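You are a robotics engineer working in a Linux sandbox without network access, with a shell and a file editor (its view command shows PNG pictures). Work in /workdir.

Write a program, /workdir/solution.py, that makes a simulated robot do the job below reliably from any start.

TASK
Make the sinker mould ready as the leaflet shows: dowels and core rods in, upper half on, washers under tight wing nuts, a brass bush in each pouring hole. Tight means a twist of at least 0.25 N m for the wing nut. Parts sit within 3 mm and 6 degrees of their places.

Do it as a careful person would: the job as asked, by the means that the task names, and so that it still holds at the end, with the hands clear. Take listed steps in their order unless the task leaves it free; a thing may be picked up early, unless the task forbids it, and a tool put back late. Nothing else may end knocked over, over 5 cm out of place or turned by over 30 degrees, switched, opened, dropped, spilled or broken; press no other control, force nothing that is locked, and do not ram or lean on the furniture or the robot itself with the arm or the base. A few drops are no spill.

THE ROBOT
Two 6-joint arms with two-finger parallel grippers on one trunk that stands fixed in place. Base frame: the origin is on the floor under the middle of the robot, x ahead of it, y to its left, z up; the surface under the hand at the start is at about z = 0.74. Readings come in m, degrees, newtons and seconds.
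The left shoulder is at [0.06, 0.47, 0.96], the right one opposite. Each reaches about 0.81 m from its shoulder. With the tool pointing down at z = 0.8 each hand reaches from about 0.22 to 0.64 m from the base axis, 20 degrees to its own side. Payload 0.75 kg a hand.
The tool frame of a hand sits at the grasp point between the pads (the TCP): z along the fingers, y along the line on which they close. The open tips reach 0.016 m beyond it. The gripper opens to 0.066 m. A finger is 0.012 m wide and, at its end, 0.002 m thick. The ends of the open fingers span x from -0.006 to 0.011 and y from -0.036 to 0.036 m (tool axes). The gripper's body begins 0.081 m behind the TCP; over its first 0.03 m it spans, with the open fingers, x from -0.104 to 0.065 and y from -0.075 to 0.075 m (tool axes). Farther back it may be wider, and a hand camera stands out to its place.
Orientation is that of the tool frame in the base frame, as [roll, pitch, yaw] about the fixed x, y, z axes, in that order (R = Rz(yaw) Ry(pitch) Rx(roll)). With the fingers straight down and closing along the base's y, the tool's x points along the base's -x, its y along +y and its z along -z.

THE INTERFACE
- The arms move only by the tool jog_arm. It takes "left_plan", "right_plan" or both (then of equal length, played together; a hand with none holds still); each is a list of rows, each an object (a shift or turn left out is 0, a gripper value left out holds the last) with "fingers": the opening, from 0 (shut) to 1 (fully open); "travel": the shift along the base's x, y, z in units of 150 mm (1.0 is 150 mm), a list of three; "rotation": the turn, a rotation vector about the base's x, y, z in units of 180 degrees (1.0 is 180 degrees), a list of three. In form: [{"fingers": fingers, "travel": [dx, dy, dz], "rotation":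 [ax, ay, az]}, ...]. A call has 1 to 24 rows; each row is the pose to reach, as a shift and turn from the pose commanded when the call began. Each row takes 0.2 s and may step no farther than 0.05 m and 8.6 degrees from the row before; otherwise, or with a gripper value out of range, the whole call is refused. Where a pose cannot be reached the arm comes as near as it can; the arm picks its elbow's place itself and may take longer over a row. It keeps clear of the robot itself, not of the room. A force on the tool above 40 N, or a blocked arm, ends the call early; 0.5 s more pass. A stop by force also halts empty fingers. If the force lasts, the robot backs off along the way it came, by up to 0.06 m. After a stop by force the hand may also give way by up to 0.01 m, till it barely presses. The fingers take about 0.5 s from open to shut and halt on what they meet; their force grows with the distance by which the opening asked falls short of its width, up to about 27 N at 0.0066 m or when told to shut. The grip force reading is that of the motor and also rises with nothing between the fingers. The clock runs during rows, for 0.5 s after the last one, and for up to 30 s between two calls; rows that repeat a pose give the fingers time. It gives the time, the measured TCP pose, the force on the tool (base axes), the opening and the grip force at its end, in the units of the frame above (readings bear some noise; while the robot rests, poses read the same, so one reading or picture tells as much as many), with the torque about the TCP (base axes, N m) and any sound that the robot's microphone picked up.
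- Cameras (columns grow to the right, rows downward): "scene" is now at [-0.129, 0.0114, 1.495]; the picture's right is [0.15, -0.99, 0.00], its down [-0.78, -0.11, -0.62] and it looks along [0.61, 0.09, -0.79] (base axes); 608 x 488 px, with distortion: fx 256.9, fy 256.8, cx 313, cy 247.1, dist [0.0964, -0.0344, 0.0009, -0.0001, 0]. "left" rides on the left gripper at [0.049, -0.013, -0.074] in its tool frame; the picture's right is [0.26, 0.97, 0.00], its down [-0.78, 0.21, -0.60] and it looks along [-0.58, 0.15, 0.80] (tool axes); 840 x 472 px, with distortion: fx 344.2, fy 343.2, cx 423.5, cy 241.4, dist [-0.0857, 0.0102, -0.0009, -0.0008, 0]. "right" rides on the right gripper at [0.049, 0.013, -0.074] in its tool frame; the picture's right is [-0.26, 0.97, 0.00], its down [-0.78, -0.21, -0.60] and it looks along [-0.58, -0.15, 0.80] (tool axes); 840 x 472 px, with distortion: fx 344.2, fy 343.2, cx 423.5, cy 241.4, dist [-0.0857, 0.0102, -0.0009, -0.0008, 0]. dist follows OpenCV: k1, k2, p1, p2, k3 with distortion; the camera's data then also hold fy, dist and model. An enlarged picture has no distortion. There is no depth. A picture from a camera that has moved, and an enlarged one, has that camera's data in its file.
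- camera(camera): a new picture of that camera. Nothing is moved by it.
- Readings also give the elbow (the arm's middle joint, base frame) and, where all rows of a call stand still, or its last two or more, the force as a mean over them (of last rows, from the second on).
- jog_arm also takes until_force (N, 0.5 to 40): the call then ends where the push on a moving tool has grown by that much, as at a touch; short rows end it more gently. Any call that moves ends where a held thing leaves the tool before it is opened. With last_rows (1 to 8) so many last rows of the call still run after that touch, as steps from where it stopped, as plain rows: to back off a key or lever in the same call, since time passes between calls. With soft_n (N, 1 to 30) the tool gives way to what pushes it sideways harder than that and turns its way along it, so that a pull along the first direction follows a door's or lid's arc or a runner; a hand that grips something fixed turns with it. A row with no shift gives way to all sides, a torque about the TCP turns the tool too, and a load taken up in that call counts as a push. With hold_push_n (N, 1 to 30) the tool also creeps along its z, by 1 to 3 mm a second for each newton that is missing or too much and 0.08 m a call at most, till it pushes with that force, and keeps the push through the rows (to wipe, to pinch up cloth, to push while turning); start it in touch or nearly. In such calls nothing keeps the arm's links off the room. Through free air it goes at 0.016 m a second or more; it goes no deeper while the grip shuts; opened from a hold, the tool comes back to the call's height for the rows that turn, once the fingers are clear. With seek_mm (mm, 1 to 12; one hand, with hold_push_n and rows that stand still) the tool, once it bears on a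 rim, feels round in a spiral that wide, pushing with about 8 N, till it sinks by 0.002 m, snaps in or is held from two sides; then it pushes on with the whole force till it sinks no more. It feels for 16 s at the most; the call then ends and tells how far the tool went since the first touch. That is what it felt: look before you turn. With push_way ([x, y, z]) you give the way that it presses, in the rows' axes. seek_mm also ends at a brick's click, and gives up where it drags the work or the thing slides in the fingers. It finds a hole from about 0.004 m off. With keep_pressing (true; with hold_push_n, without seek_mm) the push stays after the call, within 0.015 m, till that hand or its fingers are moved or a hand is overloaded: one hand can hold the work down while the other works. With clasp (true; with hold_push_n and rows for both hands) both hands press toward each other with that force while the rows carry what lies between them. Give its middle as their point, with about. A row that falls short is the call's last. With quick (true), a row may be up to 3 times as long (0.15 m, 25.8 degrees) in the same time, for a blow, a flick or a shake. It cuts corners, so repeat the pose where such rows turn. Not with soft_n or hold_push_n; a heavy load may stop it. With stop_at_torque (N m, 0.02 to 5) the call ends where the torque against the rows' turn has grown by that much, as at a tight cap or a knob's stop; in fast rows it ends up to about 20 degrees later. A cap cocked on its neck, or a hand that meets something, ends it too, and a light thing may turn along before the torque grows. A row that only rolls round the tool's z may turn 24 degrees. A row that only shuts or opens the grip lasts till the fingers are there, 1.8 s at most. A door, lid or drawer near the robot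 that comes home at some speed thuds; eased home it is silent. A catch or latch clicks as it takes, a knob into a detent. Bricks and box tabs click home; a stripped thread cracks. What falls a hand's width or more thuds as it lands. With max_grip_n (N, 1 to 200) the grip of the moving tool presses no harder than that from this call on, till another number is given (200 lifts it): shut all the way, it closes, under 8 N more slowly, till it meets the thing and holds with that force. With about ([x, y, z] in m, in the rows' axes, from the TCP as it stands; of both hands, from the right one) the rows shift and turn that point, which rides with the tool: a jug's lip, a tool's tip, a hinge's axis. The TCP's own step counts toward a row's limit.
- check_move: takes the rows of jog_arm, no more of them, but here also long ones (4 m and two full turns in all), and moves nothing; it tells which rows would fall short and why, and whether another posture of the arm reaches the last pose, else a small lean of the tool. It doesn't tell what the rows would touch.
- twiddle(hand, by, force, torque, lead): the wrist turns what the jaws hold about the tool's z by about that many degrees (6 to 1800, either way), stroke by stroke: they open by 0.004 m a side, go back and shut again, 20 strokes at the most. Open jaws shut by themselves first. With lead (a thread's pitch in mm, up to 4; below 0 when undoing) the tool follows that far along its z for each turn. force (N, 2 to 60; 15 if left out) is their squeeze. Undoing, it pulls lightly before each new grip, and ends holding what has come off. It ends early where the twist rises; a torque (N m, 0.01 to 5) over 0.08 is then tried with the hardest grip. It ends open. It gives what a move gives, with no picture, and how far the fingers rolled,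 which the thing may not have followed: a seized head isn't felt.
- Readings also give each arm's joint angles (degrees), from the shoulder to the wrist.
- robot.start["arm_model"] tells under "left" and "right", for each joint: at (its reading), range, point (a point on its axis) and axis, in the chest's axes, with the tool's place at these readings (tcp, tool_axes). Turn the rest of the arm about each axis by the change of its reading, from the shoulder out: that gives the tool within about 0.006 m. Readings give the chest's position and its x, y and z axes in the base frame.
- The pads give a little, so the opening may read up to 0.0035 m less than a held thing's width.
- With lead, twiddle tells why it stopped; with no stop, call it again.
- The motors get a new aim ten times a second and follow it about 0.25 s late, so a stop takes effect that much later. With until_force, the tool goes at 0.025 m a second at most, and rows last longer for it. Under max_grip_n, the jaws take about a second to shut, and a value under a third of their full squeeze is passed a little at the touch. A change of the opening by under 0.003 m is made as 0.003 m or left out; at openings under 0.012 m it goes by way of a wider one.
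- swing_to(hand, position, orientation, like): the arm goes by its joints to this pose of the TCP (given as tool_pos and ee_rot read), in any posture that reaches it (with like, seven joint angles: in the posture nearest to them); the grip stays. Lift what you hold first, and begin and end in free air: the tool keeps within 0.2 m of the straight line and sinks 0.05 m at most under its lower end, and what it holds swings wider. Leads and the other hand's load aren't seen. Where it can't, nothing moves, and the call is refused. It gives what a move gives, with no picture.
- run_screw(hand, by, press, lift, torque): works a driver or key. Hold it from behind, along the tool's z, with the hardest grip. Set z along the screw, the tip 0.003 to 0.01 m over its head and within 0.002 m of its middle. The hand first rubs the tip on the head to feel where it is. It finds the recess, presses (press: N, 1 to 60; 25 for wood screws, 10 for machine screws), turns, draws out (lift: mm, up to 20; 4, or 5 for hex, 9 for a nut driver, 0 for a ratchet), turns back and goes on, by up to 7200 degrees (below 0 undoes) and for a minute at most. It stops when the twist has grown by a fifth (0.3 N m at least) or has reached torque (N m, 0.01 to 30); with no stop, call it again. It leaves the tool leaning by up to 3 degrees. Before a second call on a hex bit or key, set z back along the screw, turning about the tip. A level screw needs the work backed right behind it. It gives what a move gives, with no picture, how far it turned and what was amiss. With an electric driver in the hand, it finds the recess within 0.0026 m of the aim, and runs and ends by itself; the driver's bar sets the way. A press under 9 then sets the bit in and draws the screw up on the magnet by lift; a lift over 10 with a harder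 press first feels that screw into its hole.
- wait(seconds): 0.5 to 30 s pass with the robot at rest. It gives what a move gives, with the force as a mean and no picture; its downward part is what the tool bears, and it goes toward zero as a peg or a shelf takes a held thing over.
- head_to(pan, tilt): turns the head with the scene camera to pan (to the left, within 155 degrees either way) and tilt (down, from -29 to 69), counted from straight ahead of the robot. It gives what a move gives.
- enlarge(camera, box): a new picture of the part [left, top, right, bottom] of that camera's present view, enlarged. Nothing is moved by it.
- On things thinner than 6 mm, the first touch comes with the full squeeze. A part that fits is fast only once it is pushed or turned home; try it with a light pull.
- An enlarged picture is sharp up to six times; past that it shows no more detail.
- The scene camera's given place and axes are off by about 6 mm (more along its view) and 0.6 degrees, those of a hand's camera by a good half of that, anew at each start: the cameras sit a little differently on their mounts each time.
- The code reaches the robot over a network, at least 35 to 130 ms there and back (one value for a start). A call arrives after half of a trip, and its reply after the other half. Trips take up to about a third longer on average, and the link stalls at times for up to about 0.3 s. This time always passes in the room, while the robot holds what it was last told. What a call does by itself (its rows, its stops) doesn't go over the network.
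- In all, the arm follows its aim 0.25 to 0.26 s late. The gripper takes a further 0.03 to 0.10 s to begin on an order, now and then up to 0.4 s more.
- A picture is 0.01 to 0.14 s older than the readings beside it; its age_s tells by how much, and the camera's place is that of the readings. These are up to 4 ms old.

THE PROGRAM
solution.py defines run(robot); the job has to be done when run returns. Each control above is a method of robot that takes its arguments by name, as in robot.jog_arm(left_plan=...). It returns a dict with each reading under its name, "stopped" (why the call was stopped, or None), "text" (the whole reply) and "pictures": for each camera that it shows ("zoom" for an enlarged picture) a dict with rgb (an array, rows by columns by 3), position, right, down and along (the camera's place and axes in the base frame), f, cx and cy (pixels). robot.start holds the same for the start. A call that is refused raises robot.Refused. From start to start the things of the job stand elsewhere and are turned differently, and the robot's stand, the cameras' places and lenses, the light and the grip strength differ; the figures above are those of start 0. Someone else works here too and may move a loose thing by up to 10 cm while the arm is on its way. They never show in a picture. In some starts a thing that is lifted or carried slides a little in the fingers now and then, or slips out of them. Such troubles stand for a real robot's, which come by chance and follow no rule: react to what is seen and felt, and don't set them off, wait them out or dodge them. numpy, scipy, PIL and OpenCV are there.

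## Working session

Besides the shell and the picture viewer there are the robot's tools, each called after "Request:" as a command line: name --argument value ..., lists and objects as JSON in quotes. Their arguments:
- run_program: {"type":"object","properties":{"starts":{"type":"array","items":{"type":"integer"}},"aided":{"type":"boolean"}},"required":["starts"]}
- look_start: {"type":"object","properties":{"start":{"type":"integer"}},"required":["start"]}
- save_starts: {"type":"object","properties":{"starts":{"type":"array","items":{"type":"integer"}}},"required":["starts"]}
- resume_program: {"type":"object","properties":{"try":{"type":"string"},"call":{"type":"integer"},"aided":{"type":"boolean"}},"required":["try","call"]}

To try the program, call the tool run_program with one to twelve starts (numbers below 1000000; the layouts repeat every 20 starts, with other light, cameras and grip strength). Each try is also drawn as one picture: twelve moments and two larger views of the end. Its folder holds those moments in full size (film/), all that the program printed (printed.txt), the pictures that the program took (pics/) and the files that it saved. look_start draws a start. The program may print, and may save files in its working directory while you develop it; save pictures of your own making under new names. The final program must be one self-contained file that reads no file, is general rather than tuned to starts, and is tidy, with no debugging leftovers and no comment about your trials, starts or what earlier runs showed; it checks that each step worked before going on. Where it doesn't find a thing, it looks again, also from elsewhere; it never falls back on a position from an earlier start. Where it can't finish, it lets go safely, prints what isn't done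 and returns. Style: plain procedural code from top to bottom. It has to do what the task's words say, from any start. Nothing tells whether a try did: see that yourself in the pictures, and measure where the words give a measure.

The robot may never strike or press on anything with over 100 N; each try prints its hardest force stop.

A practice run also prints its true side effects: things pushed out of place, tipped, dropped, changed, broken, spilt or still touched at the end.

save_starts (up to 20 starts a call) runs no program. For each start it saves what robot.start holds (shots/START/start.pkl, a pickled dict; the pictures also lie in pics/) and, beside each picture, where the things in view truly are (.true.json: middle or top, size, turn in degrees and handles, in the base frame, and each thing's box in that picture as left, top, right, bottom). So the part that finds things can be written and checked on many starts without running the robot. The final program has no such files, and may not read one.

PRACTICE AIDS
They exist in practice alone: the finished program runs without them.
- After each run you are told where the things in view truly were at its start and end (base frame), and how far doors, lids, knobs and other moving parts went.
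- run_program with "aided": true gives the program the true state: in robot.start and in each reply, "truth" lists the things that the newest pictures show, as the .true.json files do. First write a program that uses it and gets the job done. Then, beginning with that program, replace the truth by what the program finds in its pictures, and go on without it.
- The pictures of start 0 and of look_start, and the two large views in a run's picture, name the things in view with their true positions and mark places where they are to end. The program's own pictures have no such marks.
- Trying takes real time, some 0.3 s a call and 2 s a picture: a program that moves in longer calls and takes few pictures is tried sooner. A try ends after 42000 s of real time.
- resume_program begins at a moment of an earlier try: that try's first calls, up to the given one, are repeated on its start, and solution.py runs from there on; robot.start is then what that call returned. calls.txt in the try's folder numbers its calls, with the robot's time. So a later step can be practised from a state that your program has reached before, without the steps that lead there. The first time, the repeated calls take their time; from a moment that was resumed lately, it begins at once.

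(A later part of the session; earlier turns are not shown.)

View /workdir/m.png

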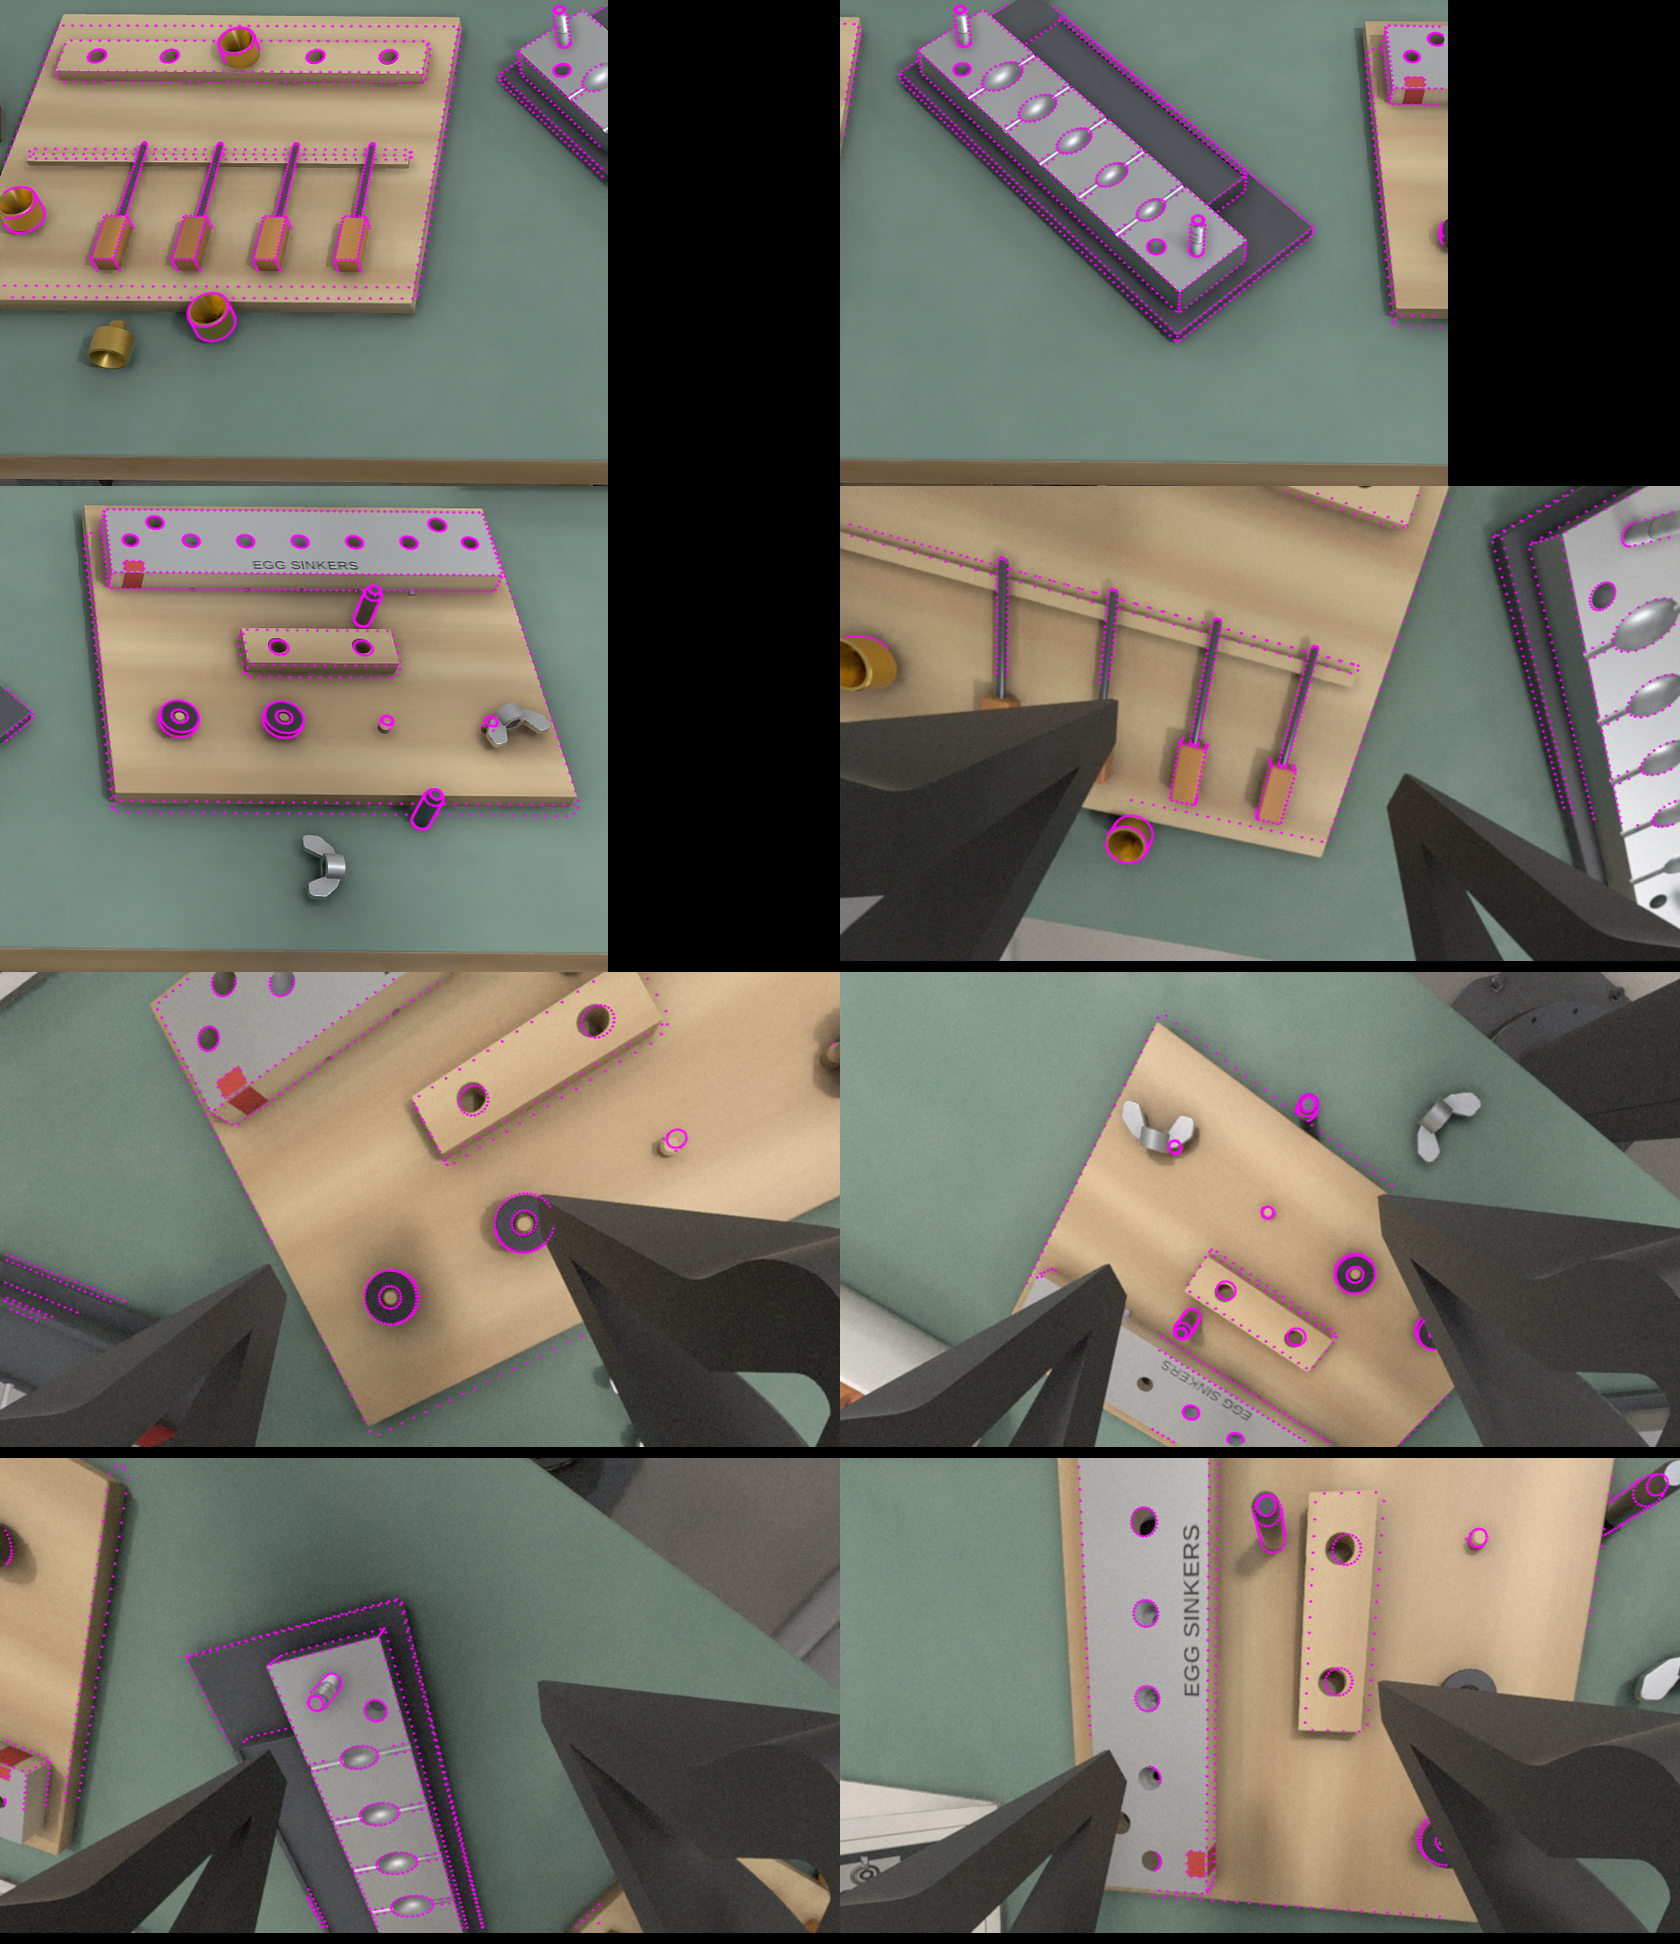

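```bash
cd /workdir; ls; ls dev data; wc -l dev/*.py
```

```text
data
dev
m.png
pics
runs
shots
show_true.py
solution.py
start0
data:
s0
s1
s10
s11
s15
s18
s3
s9

dev:
an1.py
an2.py
an3.py
an4.py
an5.py
ba.py
dims.py
exp1.py
exp2.py
exp3.py
exp4.py
kin.py
logwrap.py
p_geom.py
util.py
   12 dev/an1.py
   11 dev/an2.py
   18 dev/an3.py
   17 dev/an4.py
   14 dev/an5.py
   89 dev/ba.py
   41 dev/dims.py
   39 dev/exp1.py
   34 dev/exp2.py
   25 dev/exp3.py
   66 dev/exp4.py
   26 dev/kin.py
   20 dev/logwrap.py
  239 dev/p_geom.py
   54 dev/util.py
  705 total
```

```bash
cd /workdir/dev; cat kin.py exp4.py logwrap.py
```

```text
import numpy as np
from scipy.spatial.transform import Rotation as Ro
SIDE={'left':-1,'right':1}
def rot(ax,a): return Ro.from_rotvec(np.eye(3)[ax]*a).as_matrix()
R0=np.array([[0,0,1],[0,1,0],[-1,0,0.]])
def chain(h,q):
    s=SIDE[h]; P=[];A=[]
    p=np.array([0.06,-0.47*s,0.96]); P.append(p);A.append(np.array([0,0,s*1.]))
    R=rot(2,s*q[0]); P.append(p);A.append(R[:,1])
    R=R@rot(1,q[1]); p=p+R@[0.06,0,0.3]; P.append(p);A.append(R[:,1])
    R=R@rot(1,q[2]-np.pi/2); p=p+R@[0.3,0,0]; P.append(p);A.append(s*R[:,0])
    R=R@rot(0,s*q[3]); P.append(p);A.append(R[:,1])
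    R=R@rot(1,q[4]); P.append(p);A.append(s*R[:,0])
    R=R@rot(0,s*q[5]); p=p+R@[0.2,0,0]
    return p,R@R0,np.array(P),np.array(A)
def jac(h,q):
    p,R,P,A=chain(h,q); return np.vstack([np.cross(A,p-P).T,A.T])
def ik(h,p,R,q):
    q=np.array(q,float)
    for _ in range(20):
        a,B,P,A=chain(h,q); e=np.r_[p-a,Ro.from_matrix(R@B.T).as_rotvec()]
        d=np.linalg.solve(jac(h,q),e); q+=d*min(1,0.4/np.abs(d).max()) if np.abs(d).max()>0 else 0
        if np.abs(d).max()<1e-8: break
    return q
def read(r,h):
    return np.array(r[h+'_tool_pos']),Ro.from_euler('xyz',r[h+'_ee_rot'],degrees=True).as_matrix(),np.radians(np.delete(r[h+'_joint angles'],2))
DOWN=np.diag([-1.,1,-1])
def ori(yaw,tilt=0,roll=0): return rot(2,np.radians(yaw))@rot(1,np.radians(tilt))@rot(0,np.radians(roll))@DOWN
def proj(p,X):
    R=np.array([p['right'],p['down'],p['along']]); c=(np.atleast_2d(X)-p['position'])@R.T
    x=c[:,:2]/c[:,2:]; r2=(x**2).sum(1,keepdims=True); d=p['dist']
    x=x*(1+d[0]*r2+d[1]*r2**2)
    return x*[p['f'],p['fy']]+[p['cx'],p['cy']]
def aik(h,p,R):
    s=SIDE[h]; w=p-0.2*R[:,2]-[0.06,-0.47*s,0.96]; d=np.linalg.norm(w); L=np.hypot(.06,.3)
    if d>0.592 or d<0.2: return None
    a=np.arctan2(w[1],w[0]); off=np.arctan2(.06,.3)
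    q1=np.arctan2(np.hypot(w[0],w[1]),w[2])-np.arccos((L*L+d*d-.09)/(2*L*d))-off
    q2=np.pi-np.arccos((L*L+.09-d*d)/(2*L*.3))+off
    M=(rot(2,a)@rot(1,q1+q2-np.pi/2)).T@R@R0.T
    q=np.array([s*a,q1,q2,s*np.arctan2(M[1,0],-M[2,0]),np.arccos(M[0,0]),s*np.arctan2(M[0,1],M[0,2])])
    if q[1]>np.radians(66) or not .3<q[4]<2.1 or abs(q[5])>2.95 or abs(q[3])>1.8: return None
    return q
def run(robot):
    cmd={}
    rng=np.random.default_rng(int(robot.start['left_tool_pos'][0]*1e4))
    def go(h,q,hold=0,**k):
        q0=cmd[h]; n=1
        while True:
            P=[chain(h,q0+(q-q0)*i/n)[:2] for i in range(n+1)]
            if all(np.linalg.norm(a[0]-b[0])<0.035 and Ro.from_matrix(a[1]@b[1].T).magnitude()<0.145 for a,b in zip(P,P[1:])): break
            n+=1
        P+=[P[-1]]*hold
        while len(P)>1:
            rows=[dict(travel=list((p-P[0][0])/0.15),rotation=list(Ro.from_matrix(R@P[0][1].T).as_rotvec()/np.pi),**k) for p,R in P[1:21]]
            r=robot.jog_arm(**{h+'_plan':rows}); P=P[20:]
            if r['stopped'] or 'reach' in r['text']: print('STOP',h,r['text'][-300:]); raise SystemError
        cmd[h]=q; robot.note(h=h,q=q)
        return r
    park={}
    for h in SIDE:
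        p=np.array([0.25,-0.47*SIDE[h],1.05])
        r=robot.swing_to(hand=h,position=list(p),orientation=[180,0,180]); park[h]=cmd[h]=aik(h,p,DOWN)
    robot.head_to(pan=0,tilt=52)
    sc=robot.camera(camera='scene')['pictures']['scene']
    def zoom(X):
        u,v=proj(sc,X)[0]; robot.enlarge(camera='scene',box=[u-51,v-41,u+51,v+41])
    for x in (0.37,0.60):
        for y in (0.52,0.26,0,-0.26,-0.52): zoom([x,y,0.75])
    B=np.array(robot.start['truth'][0]['centre'])
    for h in SIDE:
        s=SIDE[h]; Q=[]
        while len(Q)<16:
            near=len(Q)<7
            R=ori(rng.uniform(-180,180),rng.uniform(-30,40),rng.uniform(-15,15) if near else 0)
            aim=np.array([B[0]+rng.uniform(-.1,.04),B[1]-s*(rng.uniform(0,.1) if near else rng.uniform(.2,.4)),0.76])
            d=R@[-.45,0,.89]
            if d[2]>-0.6: continue
            p=aim+d/d[2]*rng.uniform(0.09,0.17)
            if p[0]>B[0]+.03 or abs(p[1])>0.44 or (p-0.2*R[:,2])[1]>0.47: continue
            q=aik(h,p,R)
            if q is not None: Q.append(q)
        Q.sort(key=lambda q:q[5])
        for i,q in enumerate(Q):
            a=cmd[h]
            if min(chain(h,a+(q-a)*t)[0][2] for t in np.linspace(0,1,20))<0.84: continue
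            go(h,q)
            if i%4==0: robot.camera(camera=h)
            robot.enlarge(camera=h,box=[120,0,720,337])
        for f in (0.5,0.15,1.0):
            go(h,cmd[h],hold=4,fingers=f); robot.enlarge(camera=h,box=[120,0,720,337])
        go(h,park[h])

class _Logged:
    def __init__(s, robot):
        s._r = robot; s.start = robot.start; s.Refused = robot.Refused; s._log = []
        s._add('start', {}, robot.start)
    def _add(s, n, k, r):
        d = {a: b for a, b in r.items() if a != 'pictures'}
        d['pictures'] = {c: {a: b for a, b in p.items() if a != 'rgb'} for c, p in r.get('pictures', {}).items()}
        s._log.append((n, k, d))
    def note(s, **k): s._log.append(('note', k, {}))
    def __getattr__(s, n):
        def f(**k):
            r = getattr(s._r, n)(**k); s._add(n, k, r); return r
        return f
_run = run
def run(robot):
    import pickle
    w = _Logged(robot)
    try: _run(w)
    finally: pickle.dump(w._log, open('log.pkl', 'wb'))
```

```bash
cd /workdir/dev; cat p_geom.py dims.py
```

```text
import cv2
import numpy as np
from scipy.spatial.transform import Rotation

MM = 0.001
DEG = np.pi / 180
TABLE = 0.74
EX, EY, EZ = np.eye(3)


# ---------------------------------------------------------------- geometry

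def unit(v):
    return v / np.maximum(np.linalg.norm(v, axis=-1, keepdims=True), 1e-12)


def turn(vector):
    return cv2.Rodrigues(np.asarray(vector, float))[0]


def turn_of(R):
    return Rotation.from_matrix(R).as_rotvec()


def pose(p=(0, 0, 0), R=np.eye(3)):
    T = np.eye(4)
    T[:3, :3], T[:3, 3] = R, p
    return T


def inverse(T):
    return pose(-T[:3, :3].T @ T[:3, 3], T[:3, :3].T)


def apply(T, points):
    return np.asarray(points) @ T[:3, :3].T + T[:3, 3]


def nudge(T, d):
    """T shifted by d[:3] and turned about its own origin by d[3:], both in the outer axes."""
    return pose(T[:3, 3] + d[:3], turn(d[3:]) @ T[:3, :3])


def gap(A, B):
    """The nudge that takes B to A."""
    return np.r_[A[:3, 3] - B[:3, 3], turn_of(A[:3, :3] @ B[:3, :3].T)]


def yaw_of(T):
    return np.arctan2(T[1, 0], T[0, 0])


# ---------------------------------------------------------------- shapes (millimetres)

def loft(lo, hi, smooth=False, trust=(1, 1, 1)):
    """A convex solid between two polygons; trust weighs its lower, side and upper edges."""
    lo, hi = np.array(lo, float) * MM, np.array(hi, float) * MM
    middle = (lo + hi).mean(0) / 2
    lo2, hi2 = np.roll(lo, -1, 0), np.roll(hi, -1, 0)
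    normals = np.vstack([np.cross(hi2 - lo, hi - lo2), np.cross(lo, lo2).sum(0), np.cross(hi, hi2).sum(0)])
    anchors = np.vstack([(lo + lo2 + hi + hi2) / 4, lo.mean(0), hi.mean(0)])
    normals = unit(normals) * np.sign((normals * (anchors - middle)).sum(1, keepdims=True))
    edges = []
    for i in range(len(lo)):
        edges += [(lo[i], lo2[i], normals[i], normals[-2], True, trust[0]),
                  (lo[i], hi[i], normals[i], normals[(i - 1) % len(lo)], not smooth, trust[1]),
                  (hi[i], hi2[i], normals[i], normals[-1], True, trust[2])]
    corners = np.vstack([lo, hi])
    return dict(edges=edges, corners=corners, normals=normals, offsets=(normals * anchors).sum(1),
                middle=middle, radius=np.linalg.norm(corners - middle, axis=1).max())


def box(x0, x1, y0, y1, z0, z1, trust=(1, 1, 1)):
    outline = [(x0, y0), (x1, y0), (x1, y1), (x0, y1)]
    return loft([(x, y, z0) for x, y in outline], [(x, y, z1) for x, y in outline], trust=trust)


def oval(x, y, z, rx, ry=None, count=24):
    a = np.arange(count) * 2 * np.pi / count
    grow = 2 / (1 + np.cos(np.pi / count))
    return np.c_[x + grow * rx * np.cos(a), y + grow * (ry or rx) * np.sin(a), np.full(count, z)]


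def round_bar(x, y, z0, z1, r0, r1=None, trust=(1, 1, 1)):
    return loft(oval(x, y, z0, r0), oval(x, y, z1, r1 or r0), True, trust)


def mark(points, normal=EZ, trust=1, closed=True):
    """A line drawn on a face, such as the rim of a hole."""
    points = np.array(points, float) * MM
    ends = zip(points, np.roll(points, -1, 0) if closed else points[1:])
    return dict(edges=[(a, b, normal, normal, True, trust) for a, b in ends])


def shape(step, *pieces):
    """The pieces' solids, and their edges as points about step millimetres apart."""
    rows = []
    for piece in pieces:
        for a, b, n1, n2, sharp, trust in piece["edges"]:
            length = np.linalg.norm(b - a)
            count = int(length / (step * MM) + 0.63) or 1
            rows += [(a + (b - a) * (i + 0.5) / count, (b - a) / length, n1, n2, sharp,
                      trust * min(1, length / count / (step * MM)) ** 0.5) for i in range(count) if trust]
    names = ("point", "tangent", "n1", "n2", "sharp", "trust")
    made = {name: np.array(column) for name, column in zip(names, zip(*rows))}
    made["solids"] = [piece for piece in pieces if "corners" in piece]
    made["corners"] = np.vstack([solid["corners"] for solid in made["solids"]])
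    return made


# ---------------------------------------------------------------- pictures

def project(view, points, camera=None):
    """Pixels and depths of points; an enlarged picture has no distortion."""
    local = apply(inverse(view["T"] if camera is None else camera), points)
    depth = local[..., 2:]
    return local[..., :2] / np.maximum(depth, 0.005) * view["f"] + view["centre"], depth[..., 0]


def hidden_by(solids, T, points, eye, margin):
    """Which points the solids at T, grown by margin, hide from the eye."""
    back = inverse(T)
    points, eye = apply(back, points), apply(back, eye)
    rays = eye - points
    ways = unit(rays)
    hidden = np.zeros(len(points), bool)
    for solid in solids:
        near = np.flatnonzero(np.linalg.norm(np.cross(solid["middle"] - points, ways), axis=1)
                              < solid["radius"] + 2 * abs(margin))
        room = solid["offsets"] + margin - points[near] @ solid["normals"].T
        speed = rays[near] @ solid["normals"].T
        t = room / np.where(np.abs(speed) < 1e-9, 1e-9, speed)
        enter = np.where(speed <= -1e-9, t, 0).max(1, initial=0)
        leave = np.where(speed > -1e-9, t, 1).min(1, initial=1)
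        hidden[near] |= enter < leave
    return hidden


def outline(view, form, T, blockers, camera=None):
    """The edge points of a shape that a view shows: indices, places, pixels and pixel normals."""
    camera = view["T"] if camera is None else camera
    eye = camera[:3, 3]
    way = unit(apply(inverse(T), eye) - form["point"])
    a, b = (form["n1"] * way).sum(1), (form["n2"] * way).sum(1)
    index = np.flatnonzero((a * b < 0) | (form["sharp"] & (np.maximum(a, b) > 0.12)))
    points = apply(T, form["point"][index])
    pixels, depth = project(view, points, camera)
    keep = (depth > 0.015) & (pixels > 4).all(1) & (pixels < view["size"] - 5).all(1)
    keep[keep] = ~hidden_by(form["solids"], T, points[keep], eye, -0.2 * MM)
    for other, place, margin in blockers:
        if keep.any():
            keep[keep] = ~hidden_by(other["solids"], place, points[keep], eye, margin)
    index, points, pixels = index[keep], points[keep], pixels[keep]
    along = project(view, points + 0.1 * MM * form["tangent"][index] @ T[:3, :3].T, camera)[0] - pixels
    return index, points, pixels, unit(along[:, ::-1] * [1, -1])


def sample(image, pixels):
    pixels = pixels.astype(np.float32)
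    return cv2.remap(image, pixels[..., 0], pixels[..., 1], cv2.INTER_LINEAR, borderMode=cv2.BORDER_REPLICATE)


def contrast(slope, level):
    """How strong a change of colour is; a change of brightness alone, as at a shadow, counts less."""
    change = slope / (level + 20)
    bright = change.mean(-1, keepdims=True)
    return np.sqrt(bright[..., 0] ** 2 + 4 * ((change - bright) ** 2).sum(-1))


def edge_profiles(view, pixels, normals, reach):
    """Edge strength along each normal, in steps of one pixel from -reach to reach."""
    steps = np.arange(-reach - 1, reach + 2)
    line = pixels[:, None] + steps[None, :, None] * normals[:, None]
    side = 1.5 * normals[:, None, ::-1] * [1, -1]
    colour = sum(sample(view["smooth"], line + k * side) for k in (-1, 0, 1)) / 3
    return contrast((colour[:, 2:] - colour[:, :-2]) / 2, sample(view["level"], line[:, 1:-1]))


def edge_candidates(view, pixels, normals, reach):
    """Offsets and weights (0 to 1) of the edges that cross each normal."""
    s = edge_profiles(view, pixels, normals, reach + 1)
    left, here, right = s[:, :-2], s[:, 1:-1], s[:, 2:]
    peak = (here > left) & (here >= right)
    offset = np.arange(-reach, reach + 1) + 0.5 * (left - right) / np.minimum(left - 2 * here + right, -1e-9) * peak
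    above = np.maximum(here - view["grain"], 0)
    return offset, peak * above / (above + 0.03)


def make_view(picture, camera):
    image = picture["rgb"].astype(np.float32)
    axes = Rotation.from_matrix(np.c_[picture["right"], picture["down"], picture["along"]]).as_matrix()
    view = dict(camera=camera, rgb=picture["rgb"], T=pose(picture["position"], axes), f=picture["f"],
                centre=np.array([picture["cx"], picture["cy"]]), size=np.array(image.shape[1::-1]),
                smooth=cv2.GaussianBlur(image, (0, 0), 0.9), level=cv2.GaussianBlur(image, (0, 0), 5))
    few = view["smooth"][::4]
    view["grain"] = 2 * np.median(contrast((few[:, 2:] - few[:, :-2]) / 2, view["level"][::4, 1:-1]))
    return view


def pixel_slopes(view, camera, points, origin):
    """How pixels (n, 2) change with a nudge (6) of the points' body about origin."""
    local = apply(inverse(camera), points)
    x, y, z = local.T
    zero = np.zeros_like(z)
    shift = np.stack([np.c_[1 / z, zero, -x / z ** 2], np.c_[zero, 1 / z, -y / z ** 2]], 1) * view["f"] @ camera[:3, :3].T
    return np.concatenate([shift, np.cross((points - origin)[:, None], shift)], 2)


def edge_maps(view, blur):
    """For eight directions of the normal, how near each pixel of the halved picture is to such an edge."""
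    if "edges" not in view:
        small = cv2.pyrDown(view["smooth"])
        level = cv2.pyrDown(view["level"])
        du, dv = cv2.Sobel(small, -1, 1, 0) / 8, cv2.Sobel(small, -1, 0, 1) / 8
        s = np.stack([contrast(np.cos(a) * du + np.sin(a) * dv, level) for a in np.arange(8) * np.pi / 8], -1)
        above = np.maximum(s - s.mean(-1, keepdims=True) - 0.5 * view["grain"], 0)
        view["edges"] = (above / (above + 0.015)).astype(np.float32)
    return np.dstack([cv2.GaussianBlur(view["edges"][..., k:k + 4], (0, 0), blur / 2) for k in (0, 4)])


def search(view, pixels, normals, trust, slopes, spread, rng):
    """The nudge, drawn from the covariance spread, that lays the outline best on the picture's edges."""
    pick = rng.permutation(len(pixels))[:350]
    pixels, normals, trust, slopes = pixels[pick], normals[pick], trust[pick], slopes[pick]
    way = np.round(np.arctan2(normals[:, 1], normals[:, 0]) / (np.pi / 8)).astype(int) % 8
    root = np.linalg.cholesky(spread + 1e-14 * np.eye(len(spread)))
    moves = (slopes @ root).astype(np.float32)
    scale = np.sqrt((moves ** 2).sum((1, 2)).mean())
    tries, width = rng.normal(size=(3000, len(root))) * rng.uniform(0.2, 1.3, (3000, 1)), 1.0
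    while True:
        maps = edge_maps(view, max(1.5, 0.25 * width * scale))
        at = np.round((pixels + np.einsum("nij,kj->kni", moves, tries.astype(np.float32), optimize=True)) / 2).astype(int)
        at = np.clip(at, 0, np.array(maps.shape[1::-1]) - 1)
        score = maps[at[..., 1], at[..., 0], way] @ trust / trust.sum() * (1 - 0.004 * (tries ** 2).sum(1))
        best = tries[np.argsort(-score)[:30]]
        if width * scale < 2:
            return root @ best[0]
        width *= 0.6
        tries = np.vstack([best, np.repeat(best, 40, 0) + 0.5 * width * rng.normal(size=(1200, len(root)))])
from p_geom import *
D=dict(pl_t=8,bl_y=19,bl_z=30,bl_hx=120,bl_hy=26,stud_x=106,stud_r=4,stud_z=60,stud_r2=3,stud_z2=57,dow_x=89,dow_y=15,dh_r=5.2,pitch=34,gr=2.2,
 le_hx=84,le_y=-43,le_z=23.5,lip_z=27,lip_w=3,ca0=6,ca1=.8,cb0=9.6,cb1=1.2,red0=-112,red1=-100,
 us_r=4.8,ud_r=5.4,up_r=5.2,ured0=-25,ured1=-17,
 nb_hx=130,nb_hy=100,nb_t=12,nk_hx=45,nk_x=0,nk_y0=-13,nk_y1=13,nk_z=24,nh_x=25,nh_y=0,nh_r=5.5,peg_y=-50,peg_z=21,peg_r=3.2,
 rb_hx=130,rb_hy=100,rb_t=12,rk_hx=115,rk_y0=52,rk_y1=78,rk_z=22,rh_y=65,rh_r=5.5,ra_hx=115,ra_y0=-9,ra_y1=-5,ra_z=16.5,
 d_r=5,d_r2=3.3,d_z2=11,d_r0=4.5,d_z0=-14,w_r=11,w_i=4.6,w_h=2.5,
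 h_w=6.5,h_y0=-44,h_y1=-14,r_r=2,r_y=44,b_r=11,b_z0=-3.5,b_z1=11.5,b_s=4.8,b_zs=-11.5,b_i=10)
import json,os
if os.path.exists('/workdir/dev/dims.json'): D.update(json.load(open('/workdir/dev/dims.json')))
def forms(D):
    class d: pass
    d.__dict__
    for k,v in D.items(): setattr(d,k,v)
    F={}
    y=d.bl_y;z=d.bl_z; lo=(.3,1,1)
    m=[]
    for i in range(5):
        x=(i-2)*d.pitch;a=d.ca0+i*d.ca1;b=d.cb0+i*d.cb1
        m.append(mark(oval(x,y,z,a,b),trust=.7))
        for s in(-1,1):
            for t in(-1,1): m.append(mark([(x+s*d.gr,y+t*16,z),(x+s*d.gr,y+t*25,z)],closed=False,trust=.5))
    for s in(-1,1):
        m+=[round_bar(s*d.stud_x,y,z,d.stud_z2,d.stud_r,trust=(.3,.7,0)),round_bar(s*d.stud_x,y,d.stud_z2,d.stud_z,d.stud_r,d.stud_r2,trust=(0,.5,.5)),mark(oval(s*d.dow_x,y+d.dow_y,z,d.dh_r))]
    for x in (d.red0,d.red1): m.append(mark([(x,y-d.bl_hy,d.pl_t+1),(x,y-d.bl_hy,z-1)],-EY,closed=False))
    F['base']=shape(4,box(-130,130,-55,55,0,d.pl_t,(.3,.5,.5)),box(-d.bl_hx,d.bl_hx,y-d.bl_hy,y+d.bl_hy,d.pl_t,z,lo),
        box(-d.le_hx,d.le_hx,d.le_y,y-d.bl_hy,d.pl_t,d.le_z,(.1,.3,.3)),box(-d.le_hx,d.le_hx,d.le_y,d.le_y+d.lip_w,d.le_z,d.lip_z,(0,.3,.3)),*m)
    m=[mark(oval((i-2)*d.pitch,0,8,d.up_r)) for i in range(5)]
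    for s in(-1,1): m+=[mark(oval(s*d.stud_x,0,8,d.us_r)),mark(oval(s*d.dow_x,d.dow_y,8,d.ud_r))]
    m.append(mark([(d.red0,d.ured0,8),(d.red0,d.ured1,8),(d.red1,d.ured1,8),(d.red1,d.ured0,8)],closed=False))
    F['upper']=shape(4,box(-d.bl_hx,d.bl_hx,-d.bl_hy,d.bl_hy,-8,8,lo),*m)
    F['nut board']=shape(6,box(-d.nb_hx,d.nb_hx,-d.nb_hy,d.nb_hy,0,d.nb_t,lo),box(d.nk_x-d.nk_hx,d.nk_x+d.nk_hx,d.nk_y0,d.nk_y1,d.nb_t,d.nk_z,(.2,.5,.7)),
        *[mark(oval(d.nk_x+s*d.nh_x,d.nh_y,d.nk_z,d.nh_r),trust=1.5) for s in(-1,1)],*[round_bar(x,d.peg_y,d.nb_t,d.peg_z,d.peg_r,trust=(0,.5,.7)) for x in(-90,-30,30,90)])
    F['rod board']=shape(6,box(-d.rb_hx,d.rb_hx,-d.rb_hy,d.rb_hy,0,d.rb_t,lo),box(-d.rk_hx,d.rk_hx,d.rk_y0,d.rk_y1,d.rb_t,d.rk_z,(.2,.5,.7)),
        box(-d.ra_hx,d.ra_hx,d.ra_y0,d.ra_y1,d.rb_t,d.ra_z,(.1,.3,.3)),*[mark(oval(46*i,d.rh_y,d.rk_z,d.rh_r),trust=1.5) for i in range(-2,3)])
    F['dowel']=shape(1.5,round_bar(0,0,-15,d.d_z0,d.d_r0,d.d_r,(.5,1,0)),round_bar(0,0,d.d_z0,d.d_z2,d.d_r,trust=(.3,1,.3)),round_bar(0,0,d.d_z2,15,d.d_r,d.d_r2,(0,1,1)))
    F['washer']=shape(1.5,round_bar(0,0,-d.w_h,d.w_h,d.w_r),mark(oval(0,0,d.w_h,d.w_i),trust=.5),mark(oval(0,0,-d.w_h,d.w_i),-EZ,trust=.5))
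    o=lambda yy,r: oval(0,0,yy,r,count=12)[:,[0,2,1]]
    F['rod']=shape(2.5,box(-d.h_w,d.h_w,d.h_y0,d.h_y1,-d.h_w,d.h_w),loft(o(d.h_y1,d.r_r),o(d.r_y-2,d.r_r),True,(.3,1,0)),loft(o(d.r_y-2,d.r_r),o(d.r_y,1),True,(0,1,1)))
    F['bush']=shape(2,round_bar(0,0,d.b_z0,d.b_z1,d.b_r),round_bar(0,0,d.b_zs,d.b_z0,d.b_s,trust=(1,1,.3)))
    return F
```

```bash
cd /workdir/dev; cat ba.py util.py
```

```text
# offline bundle adjustment: free camera poses, body poses and dimensions
import sys,json,pickle
from util import session,rgb,montage
from dims import *
import kin
np.set_printoptions(precision=2,suppress=True,linewidth=200)
rng=np.random.default_rng(0)
def fingers(o):
    o=o*500; S=[]
    for s in(-1,1):
        S.append(loft([(-7,s*o,18),(9,s*o,18),(9,s*(o+4),18),(-7,s*(o+4),18)],[(-22,s*o,-35),(22,s*o,-35),(22,s*(o+26),-35),(-22,s*(o+26),-35)]))
        S.append(box(-25,25,s*(o-3),s*(o+30),-80,-28))
    return shape(5,*S)
def tool(r,h):
    p,R,q=kin.read(r,h); return pose(p,R)
def draw(view,items,scale=1):
    im=cv2.resize((255*(view['rgb']/255)**.75).astype(np.uint8),None,fx=scale,fy=scale,interpolation=cv2.INTER_CUBIC)
    for px,col in items:
        for u,v in (px+.5)*scale-.5: cv2.circle(im,(int(u*16),int(v*16)),12,col,-1,cv2.LINE_AA,4)
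    return im
NAMES={'sinker mould base':'base','core rod':'rod','brass sprue bush':'bush','upper mould half':'upper','steel dowel':'dowel','thick washer':'washer'}
def setup(s):
    P,L=session(f'../data/s{s}')
    V=[]
    for p in P:
        if not p['zoom']: continue
        rgb(p); v=make_view(p,p['cam']); v['T0']=v['T'].copy(); v['read']=p['read']; v['file']=p['file']
        v['block']=[] if p['cam']=='scene' else [(fingers(p['read'][p['cam']+'_opening']),inverse(v['T'])@tool(p['read'],p['cam']))]
        V.append(v)
    B=[]
    tr=L[0][2]['truth']
    for t in tr:
        k=NAMES.get(t['name']); c=np.array(t['centre'])
        if not k or t['tilt']>1: continue
        if k=='base': c[2]=TABLE
        B.append(dict(kind=k,T=pose(c,turn(EZ*t['yaw']*DEG))))
    w=[b for b in B if b['kind']=='washer']; d=w[0]['T'][:3,3]-w[1]['T'][:3,3]
    T=max(w,key=lambda b:b['T'][1,3])['T']; c=apply(T,[.09,.05,0]);c[2]=TABLE
    B.append(dict(kind='nut board',T=pose(c,T[:3,:3])))
    r=[b for b in B if b['kind']=='bush' and abs(b['T'][2,3]-.765)<.0006]
    T=r[0]['T']; yb=B[-1]['T'][1,3]+.59
    c=apply(T,[round((T[1,3]-yb)/.046)*.046,-.065,0]);c[2]=TABLE
    B.append(dict(kind='rod board',T=pose(c,T[:3,:3])))
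    for b in B: b['T0']=b['T'].copy()
    return V,B
def outl(v,B,F,only=None):
    out=[]
    for i,b in enumerate(B):
        if only and b['kind'] not in only: continue
        bl=[(f,v['T']@T,2*MM) for f,T in v['block']]+[(F[o['kind']],o['T'],(-.2 if 'board' in o['kind'] or o['kind']=='base' else .5)*MM) for o in B if o is not b]
        o=outline(v,F[b['kind']],b['T'],bl)
        if len(o[0])>4: out.append((i,)+o)
    return out
def coarse(v,B,F,sp,sr):
    O=outl(v,B,F)
    if not O: return np.zeros(6)
    pts,px,nn=[np.vstack([o[k] for o in O]) for k in(2,3,4)]; tr=np.concatenate([F[B[o[0]]['kind']]['trust'][o[1]] for o in O])
    return search(v,px,nn,tr,-pixel_slopes(v,v['T'],pts,v['T'][:3,3]),np.diag([sp]*3+[sr]*3)**2,rng)
def measure(v,B,F,sig,dF=None):
    """normal equations over (camera 6, bodies 6 each, dims)"""
    n=6+6*len(B)+(len(dF) if dF else 0); H=np.zeros((n,n));g=np.zeros(n);sup=0;tot=0
    for i,idx,pts,px,nn in outl(v,B,F):
        b=B[i];f=F[b['kind']]
        off,w=edge_candidates(v,px,nn,int(3*sig+1)); w=w*np.exp(-off**2/(2*sig**2)); ws=w.sum(1); r=(w*off).sum(1)/(ws+1e-9); W=ws/(ws+.15)*f['trust'][idx]
        sup+=W.sum();tot+=f['trust'][idx].sum()
        J=np.zeros((len(px),n)); J[:,:6]=-np.einsum('ni,nij->nj',nn,pixel_slopes(v,v['T'],pts,v['T'][:3,3]))
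        Jb=np.einsum('ni,nij->nj',nn,pixel_slopes(v,v['T'],pts,b['T'][:3,3])); J[:,6+6*i:12+6*i]=Jb
        if dF:
            for k,df in enumerate(dF):
                if b['kind'] in df: J[:,6+6*len(B)+k]=(df[b['kind']][idx]@b['T'][:3,:3].T*Jb[:,:3]).sum(1)
        W=W/max(1,sig)**2/2; H+=J.T@(J*W[:,None]); g+=J.T@(W*r)
    return H,g,sup,tot
def show(V,B,F,n=2,scale=1):
    ims=[]
    for v in V:
        it=[(o[3],(255,0,255)) for o in outl(v,B,F)]
        ims.append(draw(v,it,scale))
    montage(ims,n)
if __name__=='__main__':
    F=forms(D);V,B=setup(0)
    sc=[v for v in V if v['camera']=='scene']
    ims=[]
    for v in [sc[1],sc[2],sc[3],V[12],V[30],V[33],V[36],V[31]]:
        for sp,sr in ([(.006,.01)] if v['camera']=='scene' else [(.008,.05),(.004,.015)]): v['T']=nudge(v['T'],coarse(v,B,F,sp,sr))
        for sig in (4,3,2,2,1.5,1.5):
            H,g,s,t=measure(v,B,F,sig); Pi=np.diag([1/.01]*3+[1/.05]*3)**2
            v['T']=nudge(v['T'],np.linalg.solve(H[:6,:6]+Pi,g[:6]))
        print(v['camera'],round(s/t,2),round(t),gap(v['T'],v['T0'])*[1e3,1e3,1e3,57,57,57],v['grain']); ims.append(v)
    show(ims,B,F)
import numpy as np, json, cv2, glob
from PIL import Image
def load(f):
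    p=json.load(open(f.replace('.png','.json')))
    for k in ('position','right','down','along','dist'):
        if k in p: p[k]=np.array(p[k],float)
    p['rgb']=np.array(Image.open(f).convert('RGB')); return p
def proj(p,X):
    R=np.array([p['right'],p['down'],p['along']]); c=(np.atleast_2d(X)-p['position'])@R.T
    x=c[:,:2]/c[:,2:]
    if 'dist' in p:
        r2=(x**2).sum(1,keepdims=True); d=p['dist']; x=x*(1+d[0]*r2+d[1]*r2**2)
    return x*[p['f'],p.get('fy',p['f'])]+[p['cx'],p['cy']]
def ortho(pics,x0,x1,y0,y1,res,z):
    xs=np.arange(x1,x0,-res); ys=np.arange(y1,y0,-res)
    X,Y=np.meshgrid(xs,ys,indexing='ij'); P=np.c_[X.ravel(),Y.ravel(),np.full(X.size,z)]
    out=np.zeros(X.shape+(3,),np.uint8)
    for p in pics:
        uv=proj(p,P).reshape(X.shape+(2,)).astype(np.float32)
        h,w=p['rgb'].shape[:2]
        ok=(uv[...,0]>1)&(uv[...,0]<w-2)&(uv[...,1]>1)&(uv[...,1]<h-2)
        out[ok]=cv2.remap(p['rgb'],uv[...,0],uv[...,1],cv2.INTER_LINEAR)[ok]
    return out
def montage(ims,n,f='/workdir/m.png'):
    h=max(i.shape[0] for i in ims); w=max(i.shape[1] for i in ims)
    W=np.zeros((h*((len(ims)+n-1)//n),w*n,3),np.uint8)
    for k,i in enumerate(ims): W[(k//n)*h:(k//n)*h+i.shape[0],(k%n)*w:(k%n)*w+i.shape[1]]=i
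    Image.fromarray(W).save(f)
import pickle,os
def session(d):
    """list of (call name, kwargs, reply, picture or None, last readings)"""
    L=pickle.load(open(d+'/log.pkl','rb')); fs=sorted(f for f in glob.glob(d+'/pics/*.png') if not os.path.basename(f).startswith('000'))
    fs.sort(key=lambda f:int(os.path.basename(f).split('_')[0]))
    out=[];last=L[0][2];k=0
    for n,kw,r in L[1:]:
        if 'left_tool_pos' in r: last=r
        if n in('camera','enlarge'):
            p=dict(list(r['pictures'].values())[0]); p['file']=fs[k]; k+=1; p['cam']=kw['camera']; p['read']=last; p['zoom']=n=='enlarge'; out.append(p)
    return out,L
def rgb(p):
    if 'rgb' not in p: p['rgb']=np.array(Image.open(p['file']).convert('RGB'))
    return p['rgb']
def rect(p,c,yaw,z,hx,hy,res=0.0003,grid=0.02):
    a=np.radians(yaw); u=np.arange(-hx,hx,res); v=np.arange(hy,-hy,-res); U,V=np.meshgrid(u,v)
    P=np.c_[(c[0]+U*np.cos(a)-V*np.sin(a)).ravel(),(c[1]+U*np.sin(a)+V*np.cos(a)).ravel(),np.full(U.size,z)]
    uv=proj(p,P).reshape(U.shape+(2,)).astype(np.float32)
    im=cv2.remap(rgb(p),uv[...,0],uv[...,1],cv2.INTER_CUBIC)
    im=(255*(im/255.)**0.7).astype(np.uint8)
    for x in np.arange(-10,11)*grid:
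        for y in np.arange(-10,11)*grid:
            cv2.circle(im,(int(round((x+hx)/res)),int(round((hy-y)/res))),3 if x==y==0 else 1,(0,255,255),-1)
    return im
def best(P,X):
    return min(P,key=lambda p:np.abs((proj(p,X)[0]-[304,243])/[304,243]).max())
```

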